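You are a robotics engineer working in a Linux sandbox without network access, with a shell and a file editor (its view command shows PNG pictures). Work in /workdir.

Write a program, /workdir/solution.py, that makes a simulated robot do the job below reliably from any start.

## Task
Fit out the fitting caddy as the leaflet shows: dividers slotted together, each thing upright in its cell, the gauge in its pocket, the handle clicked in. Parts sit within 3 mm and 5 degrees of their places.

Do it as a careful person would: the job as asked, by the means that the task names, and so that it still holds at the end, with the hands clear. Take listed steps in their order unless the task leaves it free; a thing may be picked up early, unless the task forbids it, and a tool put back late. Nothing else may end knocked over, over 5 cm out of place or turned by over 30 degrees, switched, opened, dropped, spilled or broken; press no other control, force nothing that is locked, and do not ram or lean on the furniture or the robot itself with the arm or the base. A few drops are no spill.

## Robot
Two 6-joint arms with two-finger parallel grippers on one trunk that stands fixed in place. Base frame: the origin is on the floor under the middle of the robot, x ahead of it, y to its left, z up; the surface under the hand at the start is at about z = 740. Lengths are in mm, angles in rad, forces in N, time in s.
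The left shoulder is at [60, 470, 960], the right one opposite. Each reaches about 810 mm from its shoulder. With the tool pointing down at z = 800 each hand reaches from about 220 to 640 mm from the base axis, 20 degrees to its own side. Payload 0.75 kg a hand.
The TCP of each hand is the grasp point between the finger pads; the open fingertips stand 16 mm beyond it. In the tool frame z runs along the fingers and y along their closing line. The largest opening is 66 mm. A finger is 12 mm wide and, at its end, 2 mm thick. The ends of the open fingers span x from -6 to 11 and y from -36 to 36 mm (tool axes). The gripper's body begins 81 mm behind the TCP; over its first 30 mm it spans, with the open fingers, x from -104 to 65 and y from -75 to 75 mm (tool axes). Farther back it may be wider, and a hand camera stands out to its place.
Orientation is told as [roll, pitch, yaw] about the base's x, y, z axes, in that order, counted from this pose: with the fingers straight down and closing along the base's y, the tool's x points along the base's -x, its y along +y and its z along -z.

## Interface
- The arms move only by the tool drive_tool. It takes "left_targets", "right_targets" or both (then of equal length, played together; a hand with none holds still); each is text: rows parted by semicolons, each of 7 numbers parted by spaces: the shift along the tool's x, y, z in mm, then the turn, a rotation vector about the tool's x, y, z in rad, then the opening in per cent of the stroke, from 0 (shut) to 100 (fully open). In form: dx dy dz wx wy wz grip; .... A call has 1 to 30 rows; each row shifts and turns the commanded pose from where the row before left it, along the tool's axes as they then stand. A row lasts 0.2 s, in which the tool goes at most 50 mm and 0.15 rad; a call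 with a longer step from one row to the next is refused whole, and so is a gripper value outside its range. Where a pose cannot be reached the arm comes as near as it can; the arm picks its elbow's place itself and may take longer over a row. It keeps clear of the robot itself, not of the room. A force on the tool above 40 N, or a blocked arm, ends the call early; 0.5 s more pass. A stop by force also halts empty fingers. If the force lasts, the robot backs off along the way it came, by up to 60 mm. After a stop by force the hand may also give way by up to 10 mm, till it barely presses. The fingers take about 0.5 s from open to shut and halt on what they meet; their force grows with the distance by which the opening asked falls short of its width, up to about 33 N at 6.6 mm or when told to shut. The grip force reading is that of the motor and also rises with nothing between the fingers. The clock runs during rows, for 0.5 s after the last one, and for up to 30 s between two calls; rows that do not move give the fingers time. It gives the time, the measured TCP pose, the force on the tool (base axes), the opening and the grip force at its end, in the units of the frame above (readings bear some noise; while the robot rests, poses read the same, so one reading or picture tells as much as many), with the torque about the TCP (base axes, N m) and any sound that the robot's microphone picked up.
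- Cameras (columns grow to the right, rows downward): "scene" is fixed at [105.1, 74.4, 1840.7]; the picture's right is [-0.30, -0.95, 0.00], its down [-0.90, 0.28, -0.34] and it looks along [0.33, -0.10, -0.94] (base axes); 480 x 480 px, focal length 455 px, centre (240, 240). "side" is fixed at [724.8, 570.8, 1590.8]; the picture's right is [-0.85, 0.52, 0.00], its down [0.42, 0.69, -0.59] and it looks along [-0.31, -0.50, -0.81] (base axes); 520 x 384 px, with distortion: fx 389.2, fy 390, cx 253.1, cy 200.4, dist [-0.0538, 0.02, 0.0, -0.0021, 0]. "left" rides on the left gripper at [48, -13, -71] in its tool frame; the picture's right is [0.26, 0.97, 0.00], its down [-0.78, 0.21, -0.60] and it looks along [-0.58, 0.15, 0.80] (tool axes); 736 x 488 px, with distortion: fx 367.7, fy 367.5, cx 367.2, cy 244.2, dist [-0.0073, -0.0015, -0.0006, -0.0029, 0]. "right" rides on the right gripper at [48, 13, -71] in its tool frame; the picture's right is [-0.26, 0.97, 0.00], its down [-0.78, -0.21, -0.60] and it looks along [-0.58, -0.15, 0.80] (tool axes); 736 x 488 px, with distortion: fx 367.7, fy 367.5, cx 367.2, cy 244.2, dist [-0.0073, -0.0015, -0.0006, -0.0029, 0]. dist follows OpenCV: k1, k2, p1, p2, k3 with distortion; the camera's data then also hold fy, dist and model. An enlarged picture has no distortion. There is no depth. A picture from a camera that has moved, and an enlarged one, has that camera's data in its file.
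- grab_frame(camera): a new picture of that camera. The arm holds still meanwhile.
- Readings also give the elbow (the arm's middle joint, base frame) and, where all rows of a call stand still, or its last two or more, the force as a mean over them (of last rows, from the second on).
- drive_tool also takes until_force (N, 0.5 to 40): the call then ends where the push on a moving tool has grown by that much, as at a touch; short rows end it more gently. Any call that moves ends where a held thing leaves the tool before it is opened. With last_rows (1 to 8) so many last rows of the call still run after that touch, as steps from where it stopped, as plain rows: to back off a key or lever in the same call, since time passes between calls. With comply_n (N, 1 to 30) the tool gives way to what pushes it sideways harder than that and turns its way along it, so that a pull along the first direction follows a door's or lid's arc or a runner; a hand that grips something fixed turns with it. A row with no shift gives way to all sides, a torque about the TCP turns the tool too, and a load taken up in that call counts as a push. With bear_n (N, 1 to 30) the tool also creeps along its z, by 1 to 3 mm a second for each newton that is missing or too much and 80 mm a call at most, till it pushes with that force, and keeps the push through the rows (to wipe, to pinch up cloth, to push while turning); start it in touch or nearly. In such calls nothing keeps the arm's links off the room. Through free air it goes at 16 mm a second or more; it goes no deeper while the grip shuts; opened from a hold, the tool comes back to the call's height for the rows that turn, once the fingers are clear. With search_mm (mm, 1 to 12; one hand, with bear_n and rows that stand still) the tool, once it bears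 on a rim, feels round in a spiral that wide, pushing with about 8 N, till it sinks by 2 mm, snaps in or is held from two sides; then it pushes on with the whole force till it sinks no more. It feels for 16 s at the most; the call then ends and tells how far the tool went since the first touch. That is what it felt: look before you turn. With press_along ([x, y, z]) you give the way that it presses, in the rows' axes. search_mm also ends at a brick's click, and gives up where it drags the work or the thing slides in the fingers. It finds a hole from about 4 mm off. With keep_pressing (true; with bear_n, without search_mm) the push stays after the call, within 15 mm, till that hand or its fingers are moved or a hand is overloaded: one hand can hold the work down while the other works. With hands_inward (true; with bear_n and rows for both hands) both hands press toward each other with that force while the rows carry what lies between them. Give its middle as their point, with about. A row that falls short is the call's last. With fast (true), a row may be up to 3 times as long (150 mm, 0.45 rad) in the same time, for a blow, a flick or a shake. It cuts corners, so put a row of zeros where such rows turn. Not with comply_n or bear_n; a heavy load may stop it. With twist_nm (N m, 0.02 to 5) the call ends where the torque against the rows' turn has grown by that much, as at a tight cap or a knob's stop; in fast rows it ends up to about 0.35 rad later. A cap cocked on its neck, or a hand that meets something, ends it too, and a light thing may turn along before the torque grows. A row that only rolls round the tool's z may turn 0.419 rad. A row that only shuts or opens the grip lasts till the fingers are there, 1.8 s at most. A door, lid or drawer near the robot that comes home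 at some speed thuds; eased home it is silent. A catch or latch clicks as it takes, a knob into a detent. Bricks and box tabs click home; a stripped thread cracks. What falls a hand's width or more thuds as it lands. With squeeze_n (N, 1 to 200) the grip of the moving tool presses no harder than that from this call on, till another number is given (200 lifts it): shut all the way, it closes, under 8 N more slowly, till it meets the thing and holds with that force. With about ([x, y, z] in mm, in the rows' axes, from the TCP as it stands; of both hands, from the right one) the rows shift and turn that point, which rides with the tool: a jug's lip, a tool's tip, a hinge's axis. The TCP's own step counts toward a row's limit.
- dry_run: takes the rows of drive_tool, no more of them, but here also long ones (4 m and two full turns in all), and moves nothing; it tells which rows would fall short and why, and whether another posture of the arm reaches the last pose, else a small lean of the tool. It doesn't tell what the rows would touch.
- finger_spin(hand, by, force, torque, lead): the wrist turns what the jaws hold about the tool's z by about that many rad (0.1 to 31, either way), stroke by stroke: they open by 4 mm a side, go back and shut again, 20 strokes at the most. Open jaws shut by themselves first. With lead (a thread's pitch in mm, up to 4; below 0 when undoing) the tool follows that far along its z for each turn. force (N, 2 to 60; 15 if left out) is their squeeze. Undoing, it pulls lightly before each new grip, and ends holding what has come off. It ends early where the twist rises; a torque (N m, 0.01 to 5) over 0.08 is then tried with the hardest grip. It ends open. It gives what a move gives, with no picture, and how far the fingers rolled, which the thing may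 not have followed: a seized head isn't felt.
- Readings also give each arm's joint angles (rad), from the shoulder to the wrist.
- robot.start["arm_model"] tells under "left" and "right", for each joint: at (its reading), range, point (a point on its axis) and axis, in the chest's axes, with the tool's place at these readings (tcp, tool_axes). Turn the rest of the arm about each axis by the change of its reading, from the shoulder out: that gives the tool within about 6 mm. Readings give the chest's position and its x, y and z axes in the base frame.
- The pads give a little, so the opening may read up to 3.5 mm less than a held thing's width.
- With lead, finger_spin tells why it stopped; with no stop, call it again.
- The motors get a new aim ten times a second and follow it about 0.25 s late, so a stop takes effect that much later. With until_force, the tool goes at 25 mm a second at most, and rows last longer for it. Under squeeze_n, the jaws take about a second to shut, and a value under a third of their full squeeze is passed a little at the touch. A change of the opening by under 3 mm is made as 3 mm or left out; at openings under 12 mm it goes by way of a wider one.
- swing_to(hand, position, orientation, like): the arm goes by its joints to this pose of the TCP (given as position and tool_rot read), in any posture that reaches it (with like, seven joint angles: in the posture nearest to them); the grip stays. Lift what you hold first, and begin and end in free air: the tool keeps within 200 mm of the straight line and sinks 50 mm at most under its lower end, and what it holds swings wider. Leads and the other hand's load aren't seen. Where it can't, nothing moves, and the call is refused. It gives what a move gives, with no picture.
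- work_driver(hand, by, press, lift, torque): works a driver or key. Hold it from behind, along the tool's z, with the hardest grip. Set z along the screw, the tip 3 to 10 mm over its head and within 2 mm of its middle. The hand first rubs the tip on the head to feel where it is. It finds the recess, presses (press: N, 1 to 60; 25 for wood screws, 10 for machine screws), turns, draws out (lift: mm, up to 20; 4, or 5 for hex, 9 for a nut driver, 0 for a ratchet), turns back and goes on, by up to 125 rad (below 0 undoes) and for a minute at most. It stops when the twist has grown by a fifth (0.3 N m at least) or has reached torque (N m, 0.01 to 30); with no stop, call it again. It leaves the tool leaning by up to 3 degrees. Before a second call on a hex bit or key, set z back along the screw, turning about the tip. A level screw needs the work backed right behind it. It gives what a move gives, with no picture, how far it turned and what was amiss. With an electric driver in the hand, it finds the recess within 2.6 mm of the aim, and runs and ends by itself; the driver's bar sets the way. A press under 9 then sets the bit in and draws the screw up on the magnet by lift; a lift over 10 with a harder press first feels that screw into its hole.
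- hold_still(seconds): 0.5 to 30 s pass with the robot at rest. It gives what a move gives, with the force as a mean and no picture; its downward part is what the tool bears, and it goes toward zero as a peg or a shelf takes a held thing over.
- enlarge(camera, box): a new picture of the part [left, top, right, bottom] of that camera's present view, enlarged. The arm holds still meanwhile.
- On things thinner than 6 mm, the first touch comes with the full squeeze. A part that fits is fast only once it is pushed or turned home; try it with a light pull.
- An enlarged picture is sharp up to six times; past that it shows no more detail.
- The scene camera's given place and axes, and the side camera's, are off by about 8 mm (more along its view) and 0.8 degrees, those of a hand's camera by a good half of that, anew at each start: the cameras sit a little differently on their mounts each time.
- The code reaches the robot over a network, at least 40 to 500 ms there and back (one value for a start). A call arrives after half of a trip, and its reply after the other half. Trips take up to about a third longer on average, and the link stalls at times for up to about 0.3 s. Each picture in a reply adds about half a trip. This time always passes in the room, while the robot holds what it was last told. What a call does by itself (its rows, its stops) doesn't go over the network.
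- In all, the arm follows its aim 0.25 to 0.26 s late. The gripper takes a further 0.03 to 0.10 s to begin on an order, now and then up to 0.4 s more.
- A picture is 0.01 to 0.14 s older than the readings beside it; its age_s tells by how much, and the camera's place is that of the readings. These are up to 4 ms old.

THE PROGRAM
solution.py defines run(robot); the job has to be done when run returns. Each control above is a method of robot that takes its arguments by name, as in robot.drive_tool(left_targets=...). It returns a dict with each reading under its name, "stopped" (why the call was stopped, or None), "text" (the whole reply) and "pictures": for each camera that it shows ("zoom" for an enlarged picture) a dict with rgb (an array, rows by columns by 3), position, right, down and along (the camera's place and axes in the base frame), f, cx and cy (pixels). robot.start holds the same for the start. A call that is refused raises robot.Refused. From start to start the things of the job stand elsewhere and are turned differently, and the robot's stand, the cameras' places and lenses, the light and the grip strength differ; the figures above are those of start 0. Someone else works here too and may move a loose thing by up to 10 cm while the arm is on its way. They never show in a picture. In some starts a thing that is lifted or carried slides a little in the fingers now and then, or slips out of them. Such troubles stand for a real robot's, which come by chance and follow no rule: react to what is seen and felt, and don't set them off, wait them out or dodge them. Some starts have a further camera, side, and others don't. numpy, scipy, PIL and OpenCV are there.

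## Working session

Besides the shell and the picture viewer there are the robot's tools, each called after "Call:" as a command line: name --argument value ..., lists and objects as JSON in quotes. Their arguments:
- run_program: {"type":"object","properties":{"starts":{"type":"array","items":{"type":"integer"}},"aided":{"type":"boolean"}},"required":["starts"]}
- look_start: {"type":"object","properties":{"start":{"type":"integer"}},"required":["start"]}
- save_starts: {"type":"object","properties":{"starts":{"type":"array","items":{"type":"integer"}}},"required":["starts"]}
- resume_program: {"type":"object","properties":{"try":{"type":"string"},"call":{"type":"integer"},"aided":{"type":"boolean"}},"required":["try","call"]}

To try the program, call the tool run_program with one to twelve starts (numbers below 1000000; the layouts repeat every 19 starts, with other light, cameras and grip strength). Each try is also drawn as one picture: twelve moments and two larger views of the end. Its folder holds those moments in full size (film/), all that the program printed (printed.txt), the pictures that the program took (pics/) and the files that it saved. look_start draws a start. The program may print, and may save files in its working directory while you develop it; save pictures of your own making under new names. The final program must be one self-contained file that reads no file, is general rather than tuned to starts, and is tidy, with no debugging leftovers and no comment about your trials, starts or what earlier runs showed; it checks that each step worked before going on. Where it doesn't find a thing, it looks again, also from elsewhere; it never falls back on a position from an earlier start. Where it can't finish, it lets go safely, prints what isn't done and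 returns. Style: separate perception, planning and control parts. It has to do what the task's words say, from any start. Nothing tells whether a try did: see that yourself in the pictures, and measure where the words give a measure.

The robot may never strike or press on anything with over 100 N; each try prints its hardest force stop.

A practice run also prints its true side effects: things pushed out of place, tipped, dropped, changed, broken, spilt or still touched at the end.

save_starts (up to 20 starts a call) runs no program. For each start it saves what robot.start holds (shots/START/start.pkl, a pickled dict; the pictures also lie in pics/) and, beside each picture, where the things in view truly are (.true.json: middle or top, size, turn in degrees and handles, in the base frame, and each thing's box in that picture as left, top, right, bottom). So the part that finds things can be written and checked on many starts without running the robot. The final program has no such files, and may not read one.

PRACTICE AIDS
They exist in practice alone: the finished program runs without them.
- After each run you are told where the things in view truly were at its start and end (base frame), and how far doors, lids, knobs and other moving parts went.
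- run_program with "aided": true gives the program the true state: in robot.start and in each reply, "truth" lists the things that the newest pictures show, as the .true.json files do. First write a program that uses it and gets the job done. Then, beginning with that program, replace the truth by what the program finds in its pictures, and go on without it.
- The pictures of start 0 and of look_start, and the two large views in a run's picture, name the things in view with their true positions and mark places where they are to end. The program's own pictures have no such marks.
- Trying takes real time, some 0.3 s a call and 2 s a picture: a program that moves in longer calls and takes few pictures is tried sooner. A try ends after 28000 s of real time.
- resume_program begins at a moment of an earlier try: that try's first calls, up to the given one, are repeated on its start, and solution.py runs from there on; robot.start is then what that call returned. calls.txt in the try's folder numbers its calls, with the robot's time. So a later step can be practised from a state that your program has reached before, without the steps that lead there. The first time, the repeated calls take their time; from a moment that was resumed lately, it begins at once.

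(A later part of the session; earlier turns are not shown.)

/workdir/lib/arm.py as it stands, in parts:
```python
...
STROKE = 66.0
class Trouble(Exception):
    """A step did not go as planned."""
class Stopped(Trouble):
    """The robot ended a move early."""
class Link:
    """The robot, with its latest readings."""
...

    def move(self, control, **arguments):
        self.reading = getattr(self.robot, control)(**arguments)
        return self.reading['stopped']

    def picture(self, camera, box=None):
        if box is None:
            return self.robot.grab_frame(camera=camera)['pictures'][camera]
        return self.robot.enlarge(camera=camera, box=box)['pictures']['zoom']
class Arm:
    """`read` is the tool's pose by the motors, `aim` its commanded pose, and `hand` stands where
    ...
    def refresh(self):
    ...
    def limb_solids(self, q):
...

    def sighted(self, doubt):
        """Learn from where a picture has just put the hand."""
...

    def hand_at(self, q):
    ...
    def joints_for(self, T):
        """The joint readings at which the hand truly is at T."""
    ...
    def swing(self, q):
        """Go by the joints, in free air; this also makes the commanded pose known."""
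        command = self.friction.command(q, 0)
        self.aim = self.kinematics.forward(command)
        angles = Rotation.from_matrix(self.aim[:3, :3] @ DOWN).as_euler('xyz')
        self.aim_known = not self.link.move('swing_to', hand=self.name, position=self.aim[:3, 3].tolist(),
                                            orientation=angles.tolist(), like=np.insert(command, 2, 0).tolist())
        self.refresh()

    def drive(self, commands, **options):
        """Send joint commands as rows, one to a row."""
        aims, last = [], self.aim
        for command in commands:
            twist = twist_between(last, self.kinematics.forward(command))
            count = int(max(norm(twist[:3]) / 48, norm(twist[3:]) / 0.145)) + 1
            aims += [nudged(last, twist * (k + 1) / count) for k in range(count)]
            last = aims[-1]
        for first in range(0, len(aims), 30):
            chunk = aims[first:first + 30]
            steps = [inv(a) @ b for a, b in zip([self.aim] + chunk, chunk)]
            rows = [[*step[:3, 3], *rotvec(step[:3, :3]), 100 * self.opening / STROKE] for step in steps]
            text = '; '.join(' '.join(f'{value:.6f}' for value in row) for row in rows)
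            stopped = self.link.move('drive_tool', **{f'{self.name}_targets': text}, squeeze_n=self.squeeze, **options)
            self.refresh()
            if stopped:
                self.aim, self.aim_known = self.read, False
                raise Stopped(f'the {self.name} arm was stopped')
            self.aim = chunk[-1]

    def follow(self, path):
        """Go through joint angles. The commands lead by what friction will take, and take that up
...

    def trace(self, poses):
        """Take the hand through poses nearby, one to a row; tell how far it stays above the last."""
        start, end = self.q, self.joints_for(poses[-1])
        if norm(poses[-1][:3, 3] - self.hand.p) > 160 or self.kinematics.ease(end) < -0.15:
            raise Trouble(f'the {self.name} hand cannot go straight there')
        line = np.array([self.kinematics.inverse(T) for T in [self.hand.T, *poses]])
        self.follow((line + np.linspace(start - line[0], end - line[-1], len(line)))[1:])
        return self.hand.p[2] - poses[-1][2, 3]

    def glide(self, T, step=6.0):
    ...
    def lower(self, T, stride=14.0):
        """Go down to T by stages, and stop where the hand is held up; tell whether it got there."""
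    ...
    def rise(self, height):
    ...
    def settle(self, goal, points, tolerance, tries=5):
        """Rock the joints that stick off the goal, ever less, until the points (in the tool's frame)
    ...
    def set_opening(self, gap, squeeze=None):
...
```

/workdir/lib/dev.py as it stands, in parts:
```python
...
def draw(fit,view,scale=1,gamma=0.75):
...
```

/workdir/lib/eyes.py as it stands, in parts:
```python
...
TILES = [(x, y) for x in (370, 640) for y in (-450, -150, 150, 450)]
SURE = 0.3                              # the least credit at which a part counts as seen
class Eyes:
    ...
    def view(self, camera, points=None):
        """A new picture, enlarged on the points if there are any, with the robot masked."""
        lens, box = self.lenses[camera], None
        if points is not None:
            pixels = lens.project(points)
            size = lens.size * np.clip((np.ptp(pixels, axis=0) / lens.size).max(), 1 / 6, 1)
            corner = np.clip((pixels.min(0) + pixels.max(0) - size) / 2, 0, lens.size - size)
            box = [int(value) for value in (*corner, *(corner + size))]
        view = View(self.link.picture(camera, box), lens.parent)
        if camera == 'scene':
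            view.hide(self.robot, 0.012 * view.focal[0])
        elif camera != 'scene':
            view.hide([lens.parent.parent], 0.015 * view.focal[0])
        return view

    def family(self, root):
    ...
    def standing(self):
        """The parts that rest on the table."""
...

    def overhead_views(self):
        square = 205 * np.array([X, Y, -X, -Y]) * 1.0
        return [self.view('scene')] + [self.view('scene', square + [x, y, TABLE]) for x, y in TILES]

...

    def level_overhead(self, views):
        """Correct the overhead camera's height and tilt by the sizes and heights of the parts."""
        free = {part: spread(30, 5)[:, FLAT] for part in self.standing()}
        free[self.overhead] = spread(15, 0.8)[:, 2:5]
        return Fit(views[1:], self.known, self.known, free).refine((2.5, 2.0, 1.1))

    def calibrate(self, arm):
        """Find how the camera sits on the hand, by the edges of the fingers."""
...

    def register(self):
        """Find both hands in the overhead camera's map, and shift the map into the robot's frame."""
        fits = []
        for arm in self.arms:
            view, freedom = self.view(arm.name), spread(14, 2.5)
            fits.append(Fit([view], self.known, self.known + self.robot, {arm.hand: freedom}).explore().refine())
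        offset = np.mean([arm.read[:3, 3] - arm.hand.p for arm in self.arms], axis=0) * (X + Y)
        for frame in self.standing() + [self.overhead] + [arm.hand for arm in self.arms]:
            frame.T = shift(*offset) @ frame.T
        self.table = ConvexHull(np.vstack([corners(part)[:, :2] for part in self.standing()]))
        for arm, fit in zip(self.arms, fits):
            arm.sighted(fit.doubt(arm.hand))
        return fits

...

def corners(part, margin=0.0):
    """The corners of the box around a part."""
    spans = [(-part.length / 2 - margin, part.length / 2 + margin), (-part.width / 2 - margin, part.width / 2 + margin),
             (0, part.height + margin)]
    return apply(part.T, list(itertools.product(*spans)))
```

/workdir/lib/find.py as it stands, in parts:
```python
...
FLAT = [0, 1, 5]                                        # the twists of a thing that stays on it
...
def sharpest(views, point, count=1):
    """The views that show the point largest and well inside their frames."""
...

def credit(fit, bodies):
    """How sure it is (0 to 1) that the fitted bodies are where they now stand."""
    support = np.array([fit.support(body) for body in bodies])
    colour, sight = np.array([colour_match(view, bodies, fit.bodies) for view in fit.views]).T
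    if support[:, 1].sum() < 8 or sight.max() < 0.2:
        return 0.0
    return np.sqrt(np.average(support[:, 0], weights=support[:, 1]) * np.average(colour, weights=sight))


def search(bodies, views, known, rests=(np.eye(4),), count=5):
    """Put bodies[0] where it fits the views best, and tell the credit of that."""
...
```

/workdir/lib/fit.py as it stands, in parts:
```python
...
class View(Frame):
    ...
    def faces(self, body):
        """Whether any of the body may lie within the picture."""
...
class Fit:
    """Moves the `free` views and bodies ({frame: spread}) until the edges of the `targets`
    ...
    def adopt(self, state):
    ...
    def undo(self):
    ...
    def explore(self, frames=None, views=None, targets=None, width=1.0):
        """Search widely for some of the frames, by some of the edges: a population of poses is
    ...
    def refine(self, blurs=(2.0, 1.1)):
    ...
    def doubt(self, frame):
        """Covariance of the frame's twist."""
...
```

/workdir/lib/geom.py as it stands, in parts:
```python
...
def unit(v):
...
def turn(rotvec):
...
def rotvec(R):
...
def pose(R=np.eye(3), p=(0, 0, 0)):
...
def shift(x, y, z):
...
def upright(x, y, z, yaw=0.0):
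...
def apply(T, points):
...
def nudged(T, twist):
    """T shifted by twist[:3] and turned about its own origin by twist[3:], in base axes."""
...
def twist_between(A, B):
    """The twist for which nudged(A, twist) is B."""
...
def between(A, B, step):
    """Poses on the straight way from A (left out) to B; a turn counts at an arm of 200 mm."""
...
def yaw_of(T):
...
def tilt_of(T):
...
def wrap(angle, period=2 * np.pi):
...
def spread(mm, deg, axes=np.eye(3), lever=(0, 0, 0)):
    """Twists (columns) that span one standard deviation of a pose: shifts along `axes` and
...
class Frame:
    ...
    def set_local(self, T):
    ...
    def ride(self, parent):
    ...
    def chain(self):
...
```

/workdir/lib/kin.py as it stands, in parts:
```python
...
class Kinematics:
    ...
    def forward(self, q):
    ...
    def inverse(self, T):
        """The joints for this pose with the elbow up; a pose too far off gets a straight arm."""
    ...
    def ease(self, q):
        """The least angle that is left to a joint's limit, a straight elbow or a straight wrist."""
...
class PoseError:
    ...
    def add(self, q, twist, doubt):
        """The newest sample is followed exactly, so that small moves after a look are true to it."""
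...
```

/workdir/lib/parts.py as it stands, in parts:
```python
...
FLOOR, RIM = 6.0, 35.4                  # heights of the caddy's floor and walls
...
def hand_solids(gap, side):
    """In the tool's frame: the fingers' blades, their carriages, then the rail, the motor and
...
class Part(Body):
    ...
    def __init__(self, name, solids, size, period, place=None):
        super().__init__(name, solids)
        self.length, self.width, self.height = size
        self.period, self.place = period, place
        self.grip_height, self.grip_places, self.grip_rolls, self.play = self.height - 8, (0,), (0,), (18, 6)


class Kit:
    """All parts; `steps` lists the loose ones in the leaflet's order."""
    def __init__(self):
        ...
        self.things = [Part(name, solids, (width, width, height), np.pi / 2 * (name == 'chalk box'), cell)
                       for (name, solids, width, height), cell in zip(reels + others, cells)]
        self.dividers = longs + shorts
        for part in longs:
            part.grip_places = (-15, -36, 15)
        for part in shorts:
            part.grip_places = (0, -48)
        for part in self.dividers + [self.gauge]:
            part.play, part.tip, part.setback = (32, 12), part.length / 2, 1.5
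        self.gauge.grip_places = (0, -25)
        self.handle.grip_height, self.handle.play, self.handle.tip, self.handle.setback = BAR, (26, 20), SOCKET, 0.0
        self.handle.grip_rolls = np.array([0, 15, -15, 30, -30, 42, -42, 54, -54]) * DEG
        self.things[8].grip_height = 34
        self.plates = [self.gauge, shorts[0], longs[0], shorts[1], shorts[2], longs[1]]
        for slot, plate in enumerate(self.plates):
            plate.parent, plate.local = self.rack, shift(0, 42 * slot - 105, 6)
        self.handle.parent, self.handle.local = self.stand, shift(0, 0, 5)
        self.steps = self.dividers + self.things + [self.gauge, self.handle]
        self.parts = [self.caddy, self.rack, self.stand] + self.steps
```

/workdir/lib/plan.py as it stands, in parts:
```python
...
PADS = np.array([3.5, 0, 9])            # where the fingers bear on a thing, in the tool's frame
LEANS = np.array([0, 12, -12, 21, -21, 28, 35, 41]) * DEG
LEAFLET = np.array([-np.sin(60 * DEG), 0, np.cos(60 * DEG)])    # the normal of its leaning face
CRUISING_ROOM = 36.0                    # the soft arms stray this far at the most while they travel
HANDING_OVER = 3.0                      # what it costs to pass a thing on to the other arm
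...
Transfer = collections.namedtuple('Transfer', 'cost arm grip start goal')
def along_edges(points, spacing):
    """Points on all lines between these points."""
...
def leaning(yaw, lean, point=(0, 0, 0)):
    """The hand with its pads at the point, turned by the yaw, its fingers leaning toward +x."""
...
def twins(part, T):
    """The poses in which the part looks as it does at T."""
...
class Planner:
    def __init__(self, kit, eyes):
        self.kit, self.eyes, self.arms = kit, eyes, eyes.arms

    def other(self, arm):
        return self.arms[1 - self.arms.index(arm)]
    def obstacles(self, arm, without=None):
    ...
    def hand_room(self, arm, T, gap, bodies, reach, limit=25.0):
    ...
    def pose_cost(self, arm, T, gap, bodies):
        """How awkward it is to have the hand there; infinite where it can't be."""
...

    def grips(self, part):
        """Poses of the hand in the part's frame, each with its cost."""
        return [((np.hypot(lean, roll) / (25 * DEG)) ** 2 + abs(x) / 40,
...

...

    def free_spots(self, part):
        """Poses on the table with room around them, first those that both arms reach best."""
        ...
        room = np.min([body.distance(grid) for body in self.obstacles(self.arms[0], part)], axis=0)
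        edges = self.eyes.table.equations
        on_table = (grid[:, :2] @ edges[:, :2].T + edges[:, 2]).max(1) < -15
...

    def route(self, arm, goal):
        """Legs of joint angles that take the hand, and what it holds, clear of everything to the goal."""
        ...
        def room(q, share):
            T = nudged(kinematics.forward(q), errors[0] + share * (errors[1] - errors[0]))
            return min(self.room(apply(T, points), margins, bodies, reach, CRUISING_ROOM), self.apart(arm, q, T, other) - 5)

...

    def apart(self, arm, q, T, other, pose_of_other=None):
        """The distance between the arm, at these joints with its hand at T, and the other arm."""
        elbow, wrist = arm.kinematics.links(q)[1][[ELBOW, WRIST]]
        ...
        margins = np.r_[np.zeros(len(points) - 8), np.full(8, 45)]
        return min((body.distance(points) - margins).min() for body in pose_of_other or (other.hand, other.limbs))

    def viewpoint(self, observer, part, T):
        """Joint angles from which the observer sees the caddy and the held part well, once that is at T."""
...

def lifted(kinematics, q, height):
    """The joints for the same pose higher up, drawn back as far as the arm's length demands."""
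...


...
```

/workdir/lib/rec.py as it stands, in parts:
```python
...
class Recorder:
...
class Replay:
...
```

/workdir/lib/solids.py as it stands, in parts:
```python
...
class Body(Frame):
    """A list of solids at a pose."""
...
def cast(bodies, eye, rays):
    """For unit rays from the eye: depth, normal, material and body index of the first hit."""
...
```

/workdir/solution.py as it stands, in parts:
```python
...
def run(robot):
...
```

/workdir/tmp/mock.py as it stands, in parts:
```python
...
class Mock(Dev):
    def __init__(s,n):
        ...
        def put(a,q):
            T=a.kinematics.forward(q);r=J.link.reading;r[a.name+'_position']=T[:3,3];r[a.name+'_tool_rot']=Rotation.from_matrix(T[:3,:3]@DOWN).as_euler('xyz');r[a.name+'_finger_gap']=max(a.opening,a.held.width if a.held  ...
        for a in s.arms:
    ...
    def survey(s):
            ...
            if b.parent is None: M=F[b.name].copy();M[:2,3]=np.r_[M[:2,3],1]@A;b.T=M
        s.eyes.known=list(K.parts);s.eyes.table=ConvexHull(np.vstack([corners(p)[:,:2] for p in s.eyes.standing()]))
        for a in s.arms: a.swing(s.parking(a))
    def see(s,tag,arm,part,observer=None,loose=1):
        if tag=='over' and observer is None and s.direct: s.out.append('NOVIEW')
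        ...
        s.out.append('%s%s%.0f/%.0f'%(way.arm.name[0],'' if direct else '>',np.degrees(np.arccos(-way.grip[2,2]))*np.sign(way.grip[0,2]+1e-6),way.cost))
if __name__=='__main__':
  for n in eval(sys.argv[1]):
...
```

```bash
cd /workdir; cp -r lib tmp/lib_0214; python - <<'E'
s=open('lib/arm.py').read()
s=s.replace('''    def move(self, control, **arguments):
        self.reading = getattr(self.robot, control)(**arguments)
        return self.reading['stopped']
''','''    def move(self, control, **arguments):
        try:
            self.reading = getattr(self.robot, control)(**arguments)
        except self.robot.Refused as refusal:
            raise Trouble(f'the robot refused a move: {refusal}') from refusal
        return self.reading['stopped']
''')
s=s.replace('''        self.aim = self.kinematics.forward(command)
        angles = Rotation.from_matrix(self.aim[:3, :3] @ DOWN).as_euler('xyz')
        self.aim_known = not self.link.move('swing_to', hand=self.name, position=self.aim[:3, 3].tolist(),
                                            orientation=angles.tolist(), like=np.insert(command, 2, 0).tolist())
        self.refresh()
''','''        aim = self.kinematics.forward(command)
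        angles = Rotation.from_matrix(aim[:3, :3] @ DOWN).as_euler('xyz')
        stopped = self.link.move('swing_to', hand=self.name, position=aim[:3, 3].tolist(),
                                 orientation=angles.tolist(), like=np.insert(command, 2, 0).tolist())
        self.aim_known = True
        self.arrive(aim, stopped)

    def arrive(self, aim, stopped):
        self.refresh()
        self.aim = self.read if stopped else aim
        if stopped:
            self.aim_known = False
            raise Stopped(f'the {self.name} arm was stopped: {stopped}')
        if self.held and not self.grips(self.held):
            raise Trouble(f'the {self.held.name} has left the fingers')

    def grips(self, part):
        """Whether the shut fingers stand as far apart as the part is wide."""
        return max(part.width - 6.5, 0.4 * part.width) < self.gap < part.width + 2.5
''')
s=s.replace('''            stopped = self.link.move('drive_tool', **{f'{self.name}_targets': text}, squeeze_n=self.squeeze, **options)
            self.refresh()
            if stopped:
                self.aim, self.aim_known = self.read, False
                raise Stopped(f'the {self.name} arm was stopped')
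            self.aim = chunk[-1]
''','''            self.arrive(chunk[-1], self.link.move('drive_tool', **{f'{self.name}_targets': text},
                                                  squeeze_n=self.squeeze, **options))
''')
open('lib/arm.py','w').write(s)

s=open('lib/find.py').read()
s=s.replace('''    """How sure it is (0 to 1) that the fitted bodies are where they now stand."""''','''    """How sure it is (0 to 1) that the fitted bodies are where they now stand; `unseen` if
    too little of them is in sight."""''').replace("def credit(fit, bodies):","def credit(fit, bodies, unseen=0.0, least_sight=0.2):")
s=s.replace('''sight.max() < 0.2:
        return 0.0''','''sight.max() < least_sight:
        return unseen''')
open('lib/find.py','w').write(s)

s=open('lib/parts.py').read()
s=s.replace('''        self.grip_height, self.grip_places, self.grip_rolls, self.play = self.height - 8, (0,), (0,), (18, 6)
''','''        self.grip_height, self.grip_places, self.grip_rolls = self.height - 8, (0,), (0,)
        self.play, self.squeeze = (18, 6), 14       # how much wider the fingers come and go; their force
        self.rests = [np.eye(4)]                    # the ways it may rest on the table
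''')
s=s.replace("part.play, part.tip, part.setback = (32, 12), part.length / 2, 1.5","part.play, part.squeeze, part.tip, part.setback = (32, 12), 200, part.length / 2, 1.5")
s=s.replace("        self.handle.grip_rolls =","        self.handle.squeeze = 200\n        self.handle.grip_rolls =")
s=s.replace("        self.things[8].grip_height = 34\n","""        self.things[8].grip_height = 34
        for thing in self.things:
            thing.rests.append(pose(turn(Y * np.pi / 2), (-thing.height / 2, 0, thing.width / 2)))
""")
open('lib/parts.py','w').write(s)

s=open('lib/eyes.py').read()
a=s.index("    def overhead_views(");b=s.index("    def level_overhead(")
s=s[:a]+'''    def forget(self, root):
        self.known = [part for part in self.known if root not in part.chain()]

    def missing(self):
        return [part for part in self.kit.parts if part.parent is None and part not in self.known]

    def overhead_views(self):
        square = 205 * np.array([X, Y, -X, -Y])
        return [self.view('scene')] + [self.view('scene', square + [x, y, TABLE]) for x, y in TILES]

    def find(self, views, toppled=False):
        """Search the views for the parts that are missing."""
        for root in self.missing():
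            bodies = [root] + [part for part in self.kit.steps if part.parent is root]
            if search(bodies, views, self.known, root.rests if toppled else root.rests[:1]) > SURE:
                self.known += bodies

    def confirm(self, views, least_sight=0.2):
        """Follow small shifts of what stands on the table, and forget what has visibly gone."""
        for root in self.standing():
            chosen, bodies = sharpest(views, apply(root.T, root.centre), 1 + (root.radius > 60)), self.family(root)
            fit = Fit(chosen, bodies, self.known, {root: spread(3, 8 if root.radius < 60 else 1.5)[:, FLAT]})
            sure = credit(fit.explore().refine(), bodies, np.nan, least_sight)
            if not sure > SURE:
                fit.undo()
            if sure < 0.75 * SURE:
                self.forget(root)

    def glance(self):
        """Whether the loose things, as far as they are in sight from above, are still where they were."""
        things = [part for part in self.standing() if part in self.kit.things]
        if things:
            view = self.view('scene', np.vstack([corners(part, 15) for part in things]))
            for thing in things:
                fit = Fit([view], [thing], self.known, {thing: spread(2.5, 3)[:, FLAT]}).refine((3.0, 1.5))
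                sure = credit(fit, [thing], 1.0, 0.7)
                fit.undo()
                if sure < 0.6 * SURE:
                    return False
        return True

'''+s[b:]
a=s.index("    def register(");b=s.index("def corners(")
s=s[:a]+'''    def locate(self, arm, view, freedom):
        return Fit([view], self.known, self.known + self.robot, {arm.hand: freedom}).explore().refine()

    def register(self):
        """Find both hands in the overhead camera's map, and shift the map into the robot's frame."""
        fits = [self.locate(arm, self.view(arm.name), spread(14, 2.5)) for arm in self.arms]
        offset = np.mean([arm.read[:3, 3] - arm.hand.p for arm in self.arms], axis=0) * (X + Y)
        for frame in self.standing() + [self.overhead] + [arm.hand for arm in self.arms]:
            frame.T = shift(*offset) @ frame.T
        for arm, fit in zip(self.arms, fits):
            arm.sighted(fit.doubt(arm.hand))

    def look(self, arm, part, observer, freedom):
        """See where the arm's hand and the part truly are, through its own camera and that of
        an observer. `freedom` is how far the part may be from where it is believed to be.
        Tell whether it was seen; if not, nothing is learnt."""
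        watchers = [arm] + [observer] * (observer is not None)
        views = [self.view(arm.name)]
        if observer:
            views.append(self.view(observer.name, np.vstack([corners(body, 15) for body in (part, self.kit.caddy)])))
        others = [body for body in self.known if part not in body.chain()]
        free = {body: spread(1.5, 0.4 if body.radius > 60 else 3)[:, FLAT] for body in others
                if body.parent is None and any(view.faces(body) for view in views)}
        free.update({watcher.hand: np.linalg.cholesky(watcher.doubt) for watcher in watchers})
        free[part] = freedom
        fit, best = Fit(views, self.known, self.known + self.robot, free), (0, None)
        for width in (1.0, 2.5):
            fit.undo()
            for watcher, view in zip(watchers, views):
                fit.explore([watcher.hand], [view], others if arm.held is part else self.known, width)
            fit.explore([part], views, self.family(part), width).refine()
            support = min(fit.support(part)[0], fit.support()[0])
            best = max(best, (support, fit.state), key=lambda trial: trial[0])
            if support > SURE + 0.1:
                break
        self.fit = fit
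        if best[0] < SURE:
            fit.undo()
            return False
        if best[1] is not fit.state:
            fit.adopt(best[1])
            fit.refine((1.1,))
        for watcher in watchers:
            watcher.sighted(fit.doubt(watcher.hand))
        return True

    def inspect(self, watchers):
        """Measure all that is in the caddy through these hands' cameras; tell what wasn't seen there."""
        caddy, inside = self.kit.caddy, self.family(self.kit.caddy)[1:]
        views = [self.view(arm.name, corners(caddy, 70)) for arm in watchers]
        free = {arm.hand: np.linalg.cholesky(arm.doubt) for arm in watchers}
        free.update({part: freedom_at_rest(part) for part in [caddy] + inside})
        fit = Fit(views, [caddy] + inside, self.known + self.robot, free)
        for arm, view in zip(watchers, views):
            fit.explore([arm.hand], [view], width=1.5)
        for part in inside:
            fit.explore([part], targets=[part], width=1.5)
        self.fit = fit.refine()
        return [part for part in inside if fit.support(part)[0] < 0.7 * SURE]


def freedom_at_rest(part):
    """How far a part may have shifted while it stood on the table, in a cell or in a slot."""
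    if part.radius < 60 or part.parent is None:
        return spread(2, 2 if part.radius < 60 else 0.5)[:, FLAT]
    if part.parent.name == 'caddy':
        return spread([0.6, 0.5, 1], [1, 0.5, 0.3], part.T[:3, :3])
    return spread([1.5, 0.6, 0.3], [1.5, 0.2, 0.3], part.T[:3, :3])


'''+s[b:]
s=s.replace("        elif camera != 'scene':\n","        else:\n")
open('lib/eyes.py','w').write(s)

s=open('lib/plan.py').read()
s=s.replace("LEANS = np.array([0, 12, -12, 21, -21, 28, 35, 41]) * DEG","LEANS = np.array([0, 12, -12, 21, -21, 28, 35, 41]) * DEG\nRIGHTING_LEANS = np.array([35, 45, 55]) * DEG       # for a thing that lies on its side")
s=s.replace('''        self.kit, self.eyes, self.arms = kit, eyes, eyes.arms
''','''        self.kit, self.eyes, self.arms = kit, eyes, eyes.arms
        self.table = None                   # an outline within which there surely is table
''').replace("self.eyes.table","self.table")
a=s.index("    def grips(");b=s.index("    def free_spots(")
s=s[:a]+'''    def grips(self, part, start):
        """Poses of the hand in the part's frame, each with its cost."""
        if tilt_of(start) > 1:
            return [(abs(lean - 45 * DEG), leaning(0, lean, (0, 0, min(part.grip_height, 0.62 * part.height))))
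                    for lean in RIGHTING_LEANS]
        return [((np.hypot(lean, roll) / (25 * DEG)) ** 2 + abs(x) / 40,
                 pose(turn(X * roll), (x, 0, part.grip_height)) @ leaning(0, lean))
                for lean in LEANS for x in part.grip_places for roll in part.grip_rolls]

    def transfer(self, arm, part, start, goal, bound=np.inf):
        """The best way, if any costs less than the bound, for this arm to bring the part from the
        start to the goal (None: only to take hold of it)."""
        bodies, best = self.obstacles(arm, part), Transfer(bound, None, None, None, None)
        stops = [(start, part.play[part.parent is self.kit.caddy])] + [(goal, part.play[1])] * (goal is not None)
        for cost, grip in sorted(self.grips(part, start), key=lambda option: option[0]):
            ends = [None, None]
            for k, (T, play) in reversed(list(enumerate(stops))):
                if cost < best.cost:
                    extra, ends[k] = min(((self.pose_cost(arm, twin @ grip, part.width + play, bodies), twin)
                                          for twin in twins(part, T)), key=lambda option: option[0])
                    cost += extra
            if cost < best.cost:
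                best = Transfer(cost, arm, grip, *ends)
        return best

    def cheapest(self, part, start, goal, bound=np.inf):
        best = Transfer(bound, None, None, None, None)
        for arm in sorted(self.arms, key=lambda arm: norm(arm.kinematics.shoulder - start[:3, 3])):
            best = min(best, self.transfer(arm, part, start, goal, best.cost), key=lambda way: way.cost)
        return best

    def next_transfer(self, part):
        """Straight to the part's place (True), or to a spot on the table where it is taken anew (False)."""
        goal = self.kit.caddy.T @ part.place
        upright_now = tilt_of(part.T) < 1
        best = self.cheapest(part, part.T, goal) if upright_now else Transfer(np.inf, None, None, None, None)
        direct = True
        if part in self.kit.things and best.cost > HANDING_OVER + 2:
            for spot in self.free_spots(part)[:3 if np.isfinite(best.cost) else 6]:
                second = self.cheapest(part, spot, goal, best.cost - HANDING_OVER)
                if second.arm:
                    first = self.cheapest(part, part.T, spot, best.cost - HANDING_OVER - second.cost)
                    if first.arm:
                        best, direct = first._replace(cost=first.cost + second.cost + HANDING_OVER), False
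        return best, direct

    def rack_slide(self, plate):
        """How far the rack has to slide along itself, toward the robot, to bring the plate well within reach."""
        rack, best = self.kit.rack, (np.inf, 0)
        home, others = rack.T, [body for body in self.obstacles(self.arms[0]) if rack not in body.chain()]
        for distance in np.array([0, 25, 45, 65, 90]) * -np.sign(home[0, 1]):
            rack.T = home @ shift(0, distance, 0)
            outline = np.vstack([along_edges(corners(part), 15) for part in self.eyes.family(rack)[1:]])
            if distance and min(body.distance(outline).min() for body in others) < 6:
                break
            cost = self.cheapest(plate, plate.T, self.kit.caddy.T @ plate.place).cost
            best = min(best, (cost + (abs(distance) / 30 + 2) * (distance != 0), distance))
            if best[0] < abs(distance) / 30 + 3:
                break
        rack.T = home
        return best[1]

'''+s[b:]
a=s.index("    def viewpoint(");b=s.index("def lifted(")
s=s[:a]+'''    def aimed(self, arm, target, azimuth, elevation, distance):
        """Joint angles at which the arm's camera sees the target between its open fingers."""
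        mount = arm.camera.local
        ray = turn(Z * azimuth) @ turn(-Y * elevation) @ -X
        R = Rotation.align_vectors([ray, np.cross(Z, ray)], [mount[:3, :3] @ window(arm), Y], [np.inf, 1])[0].as_matrix()
        return arm.joints_for(pose(R, target - distance * ray - R @ mount[:3, 3]))

    def clear(self, arm, q, other_bodies):
        T = arm.hand_at(q)
        return (arm.kinematics.ease(q) > 0.1 and self.hand_room(arm, T, STROKE, self.obstacles(arm), 0) > 20
                and self.apart(arm, q, T, None, other_bodies) > 70)

    def overview(self, arm, target):
        """Joint angles for a steep look at the target from the arm's own side, if there are any."""
        other, home = self.other(arm), arm.kinematics.shoulder - target
        for elevation, distance, aside in itertools.product((62, 52, 42), (340, 420), (0, -25, 25)):
            q = self.aimed(arm, target, np.arctan2(home[1], home[0]) + aside * DEG * arm.side, elevation * DEG, distance)
            if self.clear(arm, q, (other.hand, other.limbs)):
                return q
        return None

    def viewpoint(self, observer, part, T):
        """Joint angles from which the observer sees the caddy and the held part well, once that is at T."""
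        worker, stages = self.other(observer), []
        for height in (12, 75):
            hand = shift(0, 0, height) @ T @ inv(part.local)
            stages += [Body('hand', worker.hand.solids, hand), Body('arm', worker.limb_solids(worker.joints_for(hand)))]
        marks = [apply(shift(0, 0, 25) @ T @ inv(part.T), along_edges(corners(part, 1), 25)),
                 along_edges(corners(self.kit.caddy)[1::2], 25)]
        target = (2 * marks[0].mean(0) + marks[1].mean(0)) / 3
        options = [observer.q] + [self.aimed(observer, target, azimuth * DEG * observer.side, elevation * DEG, distance)
                                  for azimuth in range(54, 200, 18) for elevation, distance in ((33, 440), (45, 420), (58, 400))]
        best = (-np.inf, None)
        for q in options:
            hand = Body('hand', hand_solids(STROKE, observer.side), observer.hand_at(q))
            camera = hand.T @ observer.camera.local
            eye, ray = camera[:3, 3], unit(target - camera[:3, 3])
            if ray @ camera[:3, :3] @ window(observer) < 0.96 or norm(eye - target) > 520 or not self.clear(observer, q, stages):
                continue
            seen = [np.mean(cast(stages[:2] + [hand] + hiding, eye, unit(points - eye))[0] > norm(points - eye, axis=1))
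                    for points, hiding in zip(marks, (self.obstacles(worker, part), []))]
            across = abs(ray @ T[:3, 1]) if part.radius > 60 else 0.55
            worth = seen[0] + 0.6 * seen[1] - 0.3 * abs(ray[2]) - 0.8 * (across - 0.55) ** 2 + 0.1 * (q is observer.q)
            best = max(best, (worth, q), key=lambda option: option[0])
        return best[1]


def window(arm):
    """The line of sight between the open fingers, in the camera's frame."""
    return unit([-0.09 * arm.side, 0.12, 1])


'''+s[b:]
s=s.replace("def apart(self, arm, q, T, other, pose_of_other=None):","def apart(self, arm, q, T, bodies):").replace('''        """The distance between the arm, at these joints with its hand at T, and the other arm."""''','''        """The distance between the arm, at these joints with its hand at T, and the other arm's bodies."""''')
s=s.replace("for body in pose_of_other or (other.hand, other.limbs))","for body in bodies)").replace("self.apart(arm, q, T, None, other_bodies)","self.apart(arm, q, T, other_bodies)").replace("self.apart(arm, q, T, other) - 5","self.apart(arm, q, T, (other.hand, other.limbs)) - 5")
open('lib/plan.py','w').write(s)
E
cat > lib/job.py <<'E'
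from plan import *

# ======================================================================================
# The job: skills made of looking, planning and moving, and the order in which they are used.
# ======================================================================================

HOVER = 45.0
SCOUTED = [(x, y) for y in (0, 220, 440) for x in (330, 560)]      # on an arm's own side


def misplacement(part, goal):
    """The twist from the nearest twin of the goal to the part, in that twin's axes."""
    local = inv(goal) @ part.T
    yaw = yaw_of(local)
    twin = upright(0, 0, 0, yaw - (wrap(yaw, part.period) if part.period else 0))
    return twist_between(np.eye(4), inv(twin) @ local)


class Skills:
    def __init__(self, robot):
        self.link, self.kit = Link(robot), Kit()
        self.arms = [Arm(self.link, name) for name in ('left', 'right')]
        self.eyes = Eyes(self.link, self.kit, self.arms)
        self.planner = Planner(self.kit, self.eyes)

    def parking(self, arm):
        return arm.kinematics.inverse(leaning(-0.5 * arm.side, 0, (170, 475 * arm.side, 1120)))

    def park(self, arm):
        if abs(arm.q - self.parking(arm)).max() > 0.1:
            self.travel(arm, self.parking(arm))

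    def travel(self, arm, goal):
        other = self.planner.other(arm)
        free = self.planner.apart(arm, goal, arm.hand_at(goal), (other.hand, other.limbs)) > 60
        legs = self.planner.route(arm, goal) if free else None
        if legs is None and not other.held and abs(other.q - self.parking(other)).max() > 0.1:
            way_out = self.planner.route(other, self.parking(other))
            if way_out is not None:
                other.run(way_out)
                legs = self.planner.route(arm, goal)
        if legs is None:
            raise Trouble(f'no free way for the {arm.name} hand')
        arm.run(legs)

    def see(self, arm, part, observer=None, loose=1.0):
        if arm.held is part:
            freedom = spread([1, 0.4, 1], [1, 1.2, 0.7], arm.hand.T[:3, :3], arm.hand.p - part.p)
        else:
            freedom = freedom_at_rest(part)
        if not self.eyes.look(arm, part, observer, loose * freedom):
            raise Trouble(f'the {part.name} is not where it should be')

    def grasp(self, arm, part, grip):
        """Look at the part from above, put the fingers round it, look again, and shut them."""
        arm.opening = STROKE
        self.travel(arm, arm.joints_for(shift(0, 0, HOVER) @ part.T @ grip))
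        self.see(arm, part)
        arm.opening = self.planner.opening(arm, part, part.T @ grip, part.play[0])
        arm.glide(shift(0, 0, 25) @ part.T @ grip)
        if not arm.lower(part.T @ grip):
            raise Trouble(f'the fingers landed on something at the {part.name}')
        for _ in range(3):
            arm.settle(arm.joints_for(part.T @ grip), [PADS], 1.3, 3)
            self.see(arm, part, loose=0.6)
            if norm(apply(arm.hand.T, PADS) - apply(part.T @ grip, PADS)) < 2.2:
                break
        arm.set_opening(0, part.squeeze)
        if not arm.grips(part):
            raise Trouble(f'the fingers did not shut on the {part.name}')

    def take(self, arm, part, grip):
        self.grasp(arm, part, grip)
        part.ride(arm.hand)
        # The fingers have centred the part, and turned it flat between them.
        part.set_local(nudged(inv(grip), twist_between(inv(grip), part.local) * [1, 0, 1, 0, 1, 0]))
        arm.held = part
        arm.rise(HOVER)

    def let_go(self, arm, support):
        part, arm.held = arm.held, None
        part.ride(support)
        arm.set_opening(self.planner.opening(arm, part, arm.hand.T, 20))

    def slide_rack(self, distance):
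        """Slide the rack along itself, by the plate in it that is easiest to reach."""
        rack = self.kit.rack
        way, plate = min(((self.planner.cheapest(plate, plate.T, None), plate) for plate in self.eyes.family(rack)[1:]),
                         key=lambda option: option[0].cost + option[1].p[0] / 100)
        if way.arm is None:
            raise Trouble('the rack is out of reach')
        plate.T, arm = way.start, way.arm
        self.grasp(arm, plate, way.grip)
        rack.ride(arm.hand)
        try:
            arm.glide(shift(*(distance * rack.T[:3, 1] + 1.5 * Z)) @ arm.hand.T, 4.0)
        finally:
            rack.ride(None)
            rack.T = upright(*rack.p[:2], TABLE, yaw_of(rack.T))
        arm.set_opening(plate.width + plate.play[0])
        arm.rise(HOVER)
        self.see(arm, rack, loose=2.0)

    def bring(self, arm, part, T):
        """Carry the held part to T, and have the other hand watch; tell that hand, if it can."""
        self.travel(arm, arm.joints_for(T @ inv(part.local)))
        observer = self.planner.other(arm)
        view = self.planner.viewpoint(observer, part, shift(0, 0, TABLE + FLOOR - T[2, 3]) @ T)
        if view is None:
            return None
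        if view is not observer.q:
            observer.opening = STROKE
            self.travel(observer, view)
        return observer

    def set_down(self, arm, part, support, place):
        """Stand a thing at its place in the caddy, or (with no support) on the table."""
        def goal():
            return support.T @ place if support else place

        def hand_for(height):
            return shift(0, 0, height) @ goal() @ inv(part.local)

        foot = [part.local[:3, 3]]
        observer = self.bring(arm, part, shift(0, 0, 65 if support else 40) @ goal())
        self.see(arm, part, observer, 2.0)
        arm.glide(hand_for(36))
        arm.settle(arm.joints_for(hand_for(36)), foot, 2.0, 2)
        if not arm.lower(hand_for(5)):
            raise Trouble(f'the {part.name} caught on something')
        self.see(arm, part, observer)
        for _ in range(5):
            if support:
                arm.settle(arm.joints_for(hand_for(5)), foot, 0.8, 4)
            arm.glide(hand_for(-1), 3.0)
            self.see(arm, part, observer)
            miss = misplacement(part, goal())
            if not support or (norm(miss[:2]) < 1.5 and abs(miss[5]) < 2.5 * DEG):
                break
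            arm.glide(hand_for(5), 3.0)
        self.let_go(arm, support)
        part.T = upright(*part.p[:2], goal()[2, 3], yaw_of(part.T))
        arm.rise(HOVER)
        self.see(arm, part, observer)

    def slot_in(self, arm, part, place):
        """Put a plate or the handle in by one end first. That end is set in short of its place and
        pushed home, which lines up the other; this sways a little as it comes down on its slot."""
        caddy = self.kit.caddy
        end = np.sign((arm.kinematics.shoulder - caddy.p) @ (caddy.T @ place)[:3, 0])
        tips = np.array([[end * part.tip, 0, 0], [-end * part.tip, 0, 0]])

        def part_at(height, slant, push, sway=0.0):
            tip = tips[0] + [end * push, 0, RIM + height - place[2, 3]]
            return caddy.T @ place @ pose(turn((Y * end * slant + Z * sway) / (2 * part.tip)), tip) @ shift(*-tips[0])

        def hand_for(*stage):
            return part_at(*stage) @ inv(part.local)

        def measure(loose=1.0):
            """For both ends: how far they are along the slot, beside it, and above the rim."""
            self.see(arm, part, observer, loose)
            return (apply(inv(caddy.T @ place) @ part.T, tips) - tips) * [end, 1, 1] + [0, 0, place[2, 3] - RIM]

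        observer = self.bring(arm, part, part_at(40, 9, 0))
        ends = measure(2.0)
        for _ in range(10):
            if ends[:, 2].max() < -2.5:
                break
            if ends[0, 2] < -2.5:
                stages = np.linspace((-5, 9, part.setback), (-11, 2, part.setback), 14)
                sways = 2.0 * np.sin(np.arange(14) * np.pi / 2) * (np.arange(14) < 12)
                arm.trace(between(arm.hand.T, hand_for(*stages[0]), 1.5)
                          + [hand_for(*stage, sway) for stage, sway in zip(stages, sways)])
            else:
                above = (4, 9, -part.setback)
                arm.glide(hand_for(*above))
                for _ in range(3):
                    arm.settle(arm.joints_for(hand_for(*above)), apply(part.local, tips), 0.7)
                    if abs(measure()[:, :2] - [-part.setback, 0]).max() < 1.1:
                        break
                arm.glide(hand_for(-6, 10, -part.setback), 3.0)
            ends = measure()
        else:
            raise Trouble(f'the {part.name} does not go in')
        arm.lower(hand_for(place[2, 3] - RIM - 1.5, 0, 0))
        measure()
        if part is self.kit.handle:
            self.press(arm, part, measure)
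        self.let_go(arm, caddy)
        arm.rise(HOVER)
        self.see(arm, part, observer, 2.0)


class Job(Skills):
    def __init__(self, robot):
        super().__init__(robot)
        self.rack_drawn = 0.0

    def survey(self):
        for arm in self.arms:
            arm.swing(self.parking(arm))
            self.eyes.calibrate(arm)
        views = self.eyes.overhead_views()
        self.eyes.find(views)
        self.eyes.level_overhead(views)
        self.eyes.register()
        if self.eyes.missing():
            self.review()
        self.planner.table = ConvexHull(np.vstack([corners(part)[:, :2] for part in self.eyes.standing()]))

    def review(self):
        """Get the arms out of the way and look at everything anew: from above, and for what is
        still missing then, through the hands' cameras."""
        for arm in self.arms:
            self.park(arm)
        views = self.eyes.overhead_views()
        self.eyes.confirm(views)
        self.eyes.find(views, toppled=True)
        for arm in self.arms:
            for x, y in SCOUTED:
                view = self.eyes.missing() and self.planner.overview(arm, np.array([x, y * arm.side, TABLE]))
                if len(view if view is not None else ()):
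                    arm.opening = STROKE
                    self.travel(arm, view)
                    view = self.eyes.view(arm.name)
                    self.eyes.locate(arm, view, np.linalg.cholesky(arm.doubt))
                    self.eyes.find([view], toppled=True)
            self.park(arm)

    def in_place(self, part):
        if part.parent is not self.kit.caddy or part not in self.eyes.known:
            return False
        miss = misplacement(part, self.kit.caddy.T @ part.place)
        return norm(miss[:3]) < 2.2 and norm(miss[3:]) < 4 * DEG

    def move_part(self, part):
        """One carry: to the part's place, or to a spot from where it gets there better."""
        if part.parent is self.kit.rack:
            distance = self.planner.rack_slide(part)
            if distance:
                self.rack_drawn += distance
                self.slide_rack(distance)
        way, direct = self.planner.next_transfer(part)
        if way.arm is None:
            raise Trouble(f'the {part.name} is out of reach')
        part.T, place = way.start, inv(self.kit.caddy.T) @ way.goal
        self.take(way.arm, part, way.grip)
        if not direct:
            self.set_down(way.arm, part, None, way.goal)
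        else:
            self.place(way.arm, part, place)

    def place(self, arm, part, place):
        if part in self.kit.things:
            self.set_down(arm, part, self.kit.caddy, place)
        else:
            self.slot_in(arm, part, place)

    def recover(self, part):
        """After trouble: get the hands free, and find out where everything is."""
        for arm in self.arms:
            if arm.held and not arm.grips(arm.held):
                self.eyes.forget(arm.held)
                arm.held.ride(None)
                arm.held = None
            if not arm.held and arm.opening < 1:
                arm.set_opening(arm.gap + 10)
            if arm.hand.p[2] < TABLE + 100:
                arm.rise(HOVER)
        self.review()

    def fit_part(self, part):
        for _ in range(6):
            if self.in_place(part):
                return
            try:
                holder = next((arm for arm in self.arms if arm.held is part), None)
                if holder:
                    self.place(holder, part, self.planner.nearest_place(holder, part))
                elif part not in self.eyes.known:
                    raise Trouble(f'the {part.name} was not found')
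                elif not self.eyes.glance():
                    self.review()
                else:
                    self.move_part(part)
            except Trouble as trouble:
                print(f'Trying again: {trouble}.')
                self.recover(part)

    def inspect(self):
        watchers = []
        for arm in self.arms:
            self.park(arm)
        for arm in self.arms:
            view = self.planner.overview(arm, self.kit.caddy.p + 40 * Z)
            if view is not None:
                arm.opening = STROKE
                self.travel(arm, view)
                watchers.append(arm)
        for part in self.eyes.inspect(watchers):
            self.eyes.forget(part)
            part.ride(None)

    def work(self):
        kit = self.kit
        for part in kit.dividers:
            self.fit_part(part)
        if abs(self.rack_drawn) > 30:
            self.slide_rack(-self.rack_drawn)
        for part in kit.things:
            self.fit_part(part)
        self.inspect()
        for part in kit.steps:
            self.fit_part(part)
        self.inspect()
        for arm in self.arms:
            self.park(arm)
E
python - <<'E'
s=open('/workdir/lib/arm.py').read()
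s=s.replace('''    def trace(''','''    def run(self, legs):
        """Travel the legs of a route, which ends in free air."""
        for leg in legs:
            self.follow(leg[1:])
        if not self.aim_known:
            self.swing(legs[-1][-1] if legs else self.q)

    def trace(''')
open('/workdir/lib/arm.py','w').write(s)
s=open('/workdir/lib/plan.py').read()
s=s.replace('''    def grips(''','''    def opening(self, arm, part, T, play):
        """How wide the fingers may stand around the part, with the hand at T."""
        bodies = self.obstacles(arm, part)
        gaps = np.minimum(part.width + np.linspace(play, 5, 7), STROKE)
        return next((gap for gap in gaps if self.hand_room(arm, T, gap, bodies, T[0, 3]) > 1.5), gaps[-1])

    def nearest_place(self, arm, part):
        """The twin of the held part's place that the hand gets to most easily."""
        bodies, caddy = self.obstacles(arm), self.kit.caddy
        return min(twins(part, part.place), key=lambda place: (
            self.pose_cost(arm, caddy.T @ place @ inv(part.local), part.width + part.play[1], bodies),
            norm(rotvec((inv(part.T) @ caddy.T @ place)[:3, :3]))))

    def grips(''')
open('/workdir/lib/plan.py','w').write(s)
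E
cat > lib/dbg.py <<'E'
"""Development only."""
import os,sys;os.environ['OMP_NUM_THREADS']='1'
from job import *
from dev import draw,mont,time
import rec,pickle,traceback
S=np.array([1,1,1,57.3,57.3,57.3])
class Dev(Job):
    KEEP=('rack_drawn',)
    def __init__(s,robot):
        if not isinstance(robot,rec.Replay): robot=rec.Recorder(robot)
        super().__init__(robot);s.robot=robot;s.k=0;s.start_path=os.path.abspath('rec.pkl');os.makedirs('dbg',exist_ok=True);s.direct=True;s.grip=np.eye(4)
        nt=s.planner.next_transfer
        def next_transfer(part):
            s.way,s.direct=way,direct=nt(part);g=way.grip
            if way.arm: print(part.name,way.arm.name,'direct' if direct else 'HANDOVER','cost %.1f lean %.0f x %.0f'%(way.cost,np.degrees(np.arccos(-g[2,2]))*np.sign(g[0,2]+1e-6),apply(g,PADS)[0]),'cpu %.0f t %.0f'%(time.process_time(),s.link.reading['t']),flush=True)
            return way,direct
        s.planner.next_transfer=next_transfer
    def shot(s,tag):
        f=s.eyes.fit;s.k+=1
        cv2.imwrite('dbg/%03d.jpg'%s.k,np.hstack([cv2.resize(draw(f,v),(736,488)) for v in f.views]),[cv2.IMWRITE_JPEG_QUALITY,85])
        return '#%d c%d %s'%(s.k,s.robot.n,tag)
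    def grasp(s,arm,part,grip): s.grip=grip;super().grasp(arm,part,grip)
    def see(s,arm,part,observer=None,loose=1.0):
        fr=sys._getframe(1);fr=fr.f_back if fr.f_code.co_name=='measure' else fr;tag=fr.f_code.co_name[:5]+str(fr.f_lineno)
        try: super().see(arm,part,observer,loose)
        finally: s.debug(tag,arm,part)
    def debug(s,tag,arm,part):
        f=s.eyes.fit;o=s.shot(tag)+' sup '+'/'.join('%.2f'%f.support(part,v)[0] for v in f.views)+' all '+'/'.join('%.2f'%f.support(None,v)[0] for v in f.views)
        if part.place is None: print(' ',o);return
        goal=s.kit.caddy.T@part.place if s.direct else s.way.goal;P=shift(*apply(s.grip,PADS))
        e=twist_between(np.eye(4),inv(part.T@s.grip)@arm.hand.T) if tag[:5]=='grasp' else misplacement(part,goal)
        if arm.held: o+=' gap %.1f sl %s'%(arm.gap,(twist_between(inv(s.grip)@P,part.local@P)*S).round(1))
        print(' ',o,(e*S).round(1),flush=True)
    def slide_rack(s,d): print('SLIDE RACK',d);super().slide_rack(d)
    def review(s):
        old={b:b.T for b in s.eyes.known};print('REVIEW c%d'%s.robot.n);super().review()
        for b in s.kit.parts:
            if b not in s.eyes.known: print('   missing',b.name)
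            elif b.parent is None and (b not in old or norm(b.p-old[b][:3,3])>4): print('   found',b.name,b.p.round(),'tilt %.0f'%(tilt_of(b.T)/DEG),'moved',round(norm(b.p-old[b][:3,3])) if b in old else '?')
    def inspect(s):
        super().inspect();f=s.eyes.fit;print('INSPECT',s.shot(''),'caddy %.2f'%f.support(s.kit.caddy)[0])
        for p in s.kit.steps:
            if p in f.targets: print('   %-16s %.2f %4.0f'%(p.name,*f.support(p)),(misplacement(p,s.kit.caddy.T@p.place)*S).round(1),'' if s.in_place(p) else 'NOT IN PLACE')
    def fit_part(s,part):
        n=s.robot.n;super().fit_part(part)
        if s.robot.n>n: s.save()
    def press(s,arm,part,measure):
        for d in (5,10,15,20):
            try: arm.glide(shift(0,0,-d)@arm.hand.T,3.0)
            except Stopped: pass
            print(arm.force,[l for l in s.link.reading.get('text','').splitlines() if not l.startswith(('left','right','chest','t:'))],[k for k in s.link.reading if not k.startswith(('left','right','chest'))]);measure()
    def save(s):
        st=dict(parts={b.name:(b.T,b.parent.name if b.parent else None) for b in s.kit.parts},known=[b.name for b in s.eyes.known],overhead=s.eyes.overhead.T,table=s.planner.table,
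            arms=[(a.camera.local,a.error.samples,a.friction.scale,a.aim,a.aim_known,a.opening,a.squeeze,a.held.name if a.held else None) for a in s.arms],
            reading={k:v for k,v in s.link.reading.items() if k!='pictures'},start=s.start_path,n=s.robot.n,extra={k:getattr(s,k) for k in s.KEEP})
        pickle.dump(st,open('state_%d.pkl'%s.robot.n,'wb'));print('  saved at call',s.robot.n)
def resumed(robot,path,cls=None):
    st=pickle.load(open('/workdir/runs/'+path,'rb'))
    J=(cls or Dev)(rec.Replay(st['start']));J.start_path=st['start'];J.link.reading=st['reading']
    if robot: J.robot=J.link.robot=robot if isinstance(robot,rec.Replay) else rec.Recorder(robot)
    J.robot.n=st['n']
    by={b.name:b for b in J.kit.parts+[a.hand for a in J.arms]}
    for a,(cam,samples,a.friction.scale,a.aim,a.aim_known,a.opening,a.squeeze,held) in zip(J.arms,st['arms']):
        a.camera.local=cam;a.error.samples=samples[:-1];a.error.add(*samples[-1][:3]);a.held=by.get(held);a.refresh()
    for b in J.kit.parts: b.parent=None;b.T=st['parts'][b.name][0]
    for b in J.kit.parts: b.ride(by.get(st['parts'][b.name][1]))
    J.eyes.known=[by[n] for n in st['known']];J.eyes.overhead.T=st['overhead'];J.planner.table=st['table']
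    for k,v in st['extra'].items(): setattr(J,k,v)
    return J
E
python - <<'E'
s=open('/workdir/tmp/mock.py').read()
s=s.replace("s.eyes.table=","s.planner.table=")
a=s.index("    def see(");b=s.index("if __name__")
s=s[:a]+'''    def see(s,arm,part,observer=None,loose=1):
        if loose==2 and arm.held and observer is None: s.out.append('NOVIEW')
    def press(s,*a): pass
    def save(s): pass
    def grasp(s,arm,part,grip): s.arm,s.part=arm,part;super().grasp(arm,part,grip)
    def take(s,arm,part,grip):
        way=s.way;s.out.append('%s%s%.0f/%.0f'%(way.arm.name[0],'' if s.direct else '>',np.degrees(np.arccos(-way.grip[2,2]))*np.sign(way.grip[0,2]+1e-6),way.cost));super().take(arm,part,grip)
    def slide_rack(s,d): s.out.append('RACK%d'%d);super().slide_rack(d)
    def recover(s,p):
        s.out.append('[%s]'%sys.exception());p.ride(s.kit.caddy);p.local=p.place
        for a in s.arms: a.held=None;a.opening=66;a.swing(s.parking(a))
if __name__=='__main__':
  for n in eval(sys.argv[1]):
    J=Mock(n);J.out=[];J.survey();t=time.time();J.eyes.glance=lambda:True;J.eyes.inspect=lambda w:(J.out.append('I%d'%len(w)),[])[1];J.inspect=lambda:Job.inspect(J)
    with contextlib.redirect_stdout(io.StringIO()): J.work()
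    print(n,' '.join(J.out),'rows',sum(l[1] for l in J.log),'ease %.2f'%min(l[2] for l in J.log),'%.0fs'%(time.time()-t),flush=True)
'''
s=s.replace("max(a.opening,a.held.width if a.held else J.way.arm is a and J.part.width or 0) if a.opening<1","J.part.width if a.opening<1")
open('/workdir/tmp/mock.py','w').write(s)
E
cd /workdir; (OMP_NUM_THREADS=1 python tmp/mock.py "[1,2,5,14]" > tmp/m1.txt 2>&1 &  OMP_NUM_THREADS=1 python tmp/mock.py "[15,18,6,13]" > tmp/m2.txt 2>&1; wait); cat tmp/m1.txt tmp/m2.txt
```

```text
1 l0/1 RACK-65 l12/2 l0/1 l0/1 l12/2 RACK65 r41/6 r28/3 r21/1 r12/0 r35/4 r21/1 r21/1 r0/1 r28/6 r21/2 r12/1 r0/1 I2 l0/3 l36/3 I2 rows 2589 ease 0.12 21s
2 l0/1 l0/1 l0/1 l0/1 l-12/2 r>12/5 l28/2 r35/3 r28/2 r21/1 r41/4 r28/2 r12/1 r12/1 r28/5 r21/2 r12/1 r0/1 I2 l0/3 l36/3 I2 rows 2506 ease 0.16 20s
5 l12/2 l28/5 l12/1 l12/3 l28/6 r>0/7 l41/4 r41/4 r28/2 r21/1 r41/5 r28/2 r21/1 r12/1 r28/7 r21/2 r28/3 r0/1 I2 l0/3 l57/9 I2 rows 2531 ease 0.11 21s
14 l0/1 l12/6 l0/1 l12/1 l12/3 r>0/4 l12/0 r>0/4 l12/1 r35/4 r28/2 l41/4 r35/4 r28/1 r21/1 r>0/5 l12/2 r28/3 r-21/3 r12/1 I2 l0/3 l32/2 I2 rows 2981 ease 0.06 22s
15 l0/1 RACK-90 l0/1 l0/1 l0/1 l12/1 RACK90 r>0/4 l12/0 r>0/4 l12/0 r41/5 r28/2 r>21/5 l12/0 r>12/4 l12/0 r28/3 r21/1 r>12/5 l12/1 r>0/5 l12/1 r28/3 r12/1 I2 l0/3 l26/2 I2 rows 3451 ease 0.17 36s
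18 l0/1 RACK-45 l0/1 l0/1 l0/1 l0/1 RACK45 r>0/4 l0/0 l0/0 r35/4 r28/2 r>0/3 l0/0 r>0/3 l0/0 l28/2 r21/1 r>0/4 l0/1 r>0/4 l0/1 r28/3 r12/1 I2 l0/3 l15/1 I2 rows 3286 ease 0.16 31s
6 l0/1 l0/2 l12/1 l0/1 l0/1 r12/0 r12/1 r28/2 l28/2 r12/1 r21/2 r35/5 r>0/5 l21/2 r28/5 r>0/5 l21/2 r>0/5 l21/2 r>0/5 l21/2 I2 l0/6 r46/5 I2 rows 3167 ease 0.12 29s
13 l0/2 l12/2 l0/1 l12/2 l21/4 r>0/5 l28/2 r35/3 r21/2 r12/0 r35/4 r21/1 r12/0 r12/1 r28/5 r21/2 r12/1 r12/1 I2 l0/3 r46/6 I2 rows 2747 ease 0.12 19s
```

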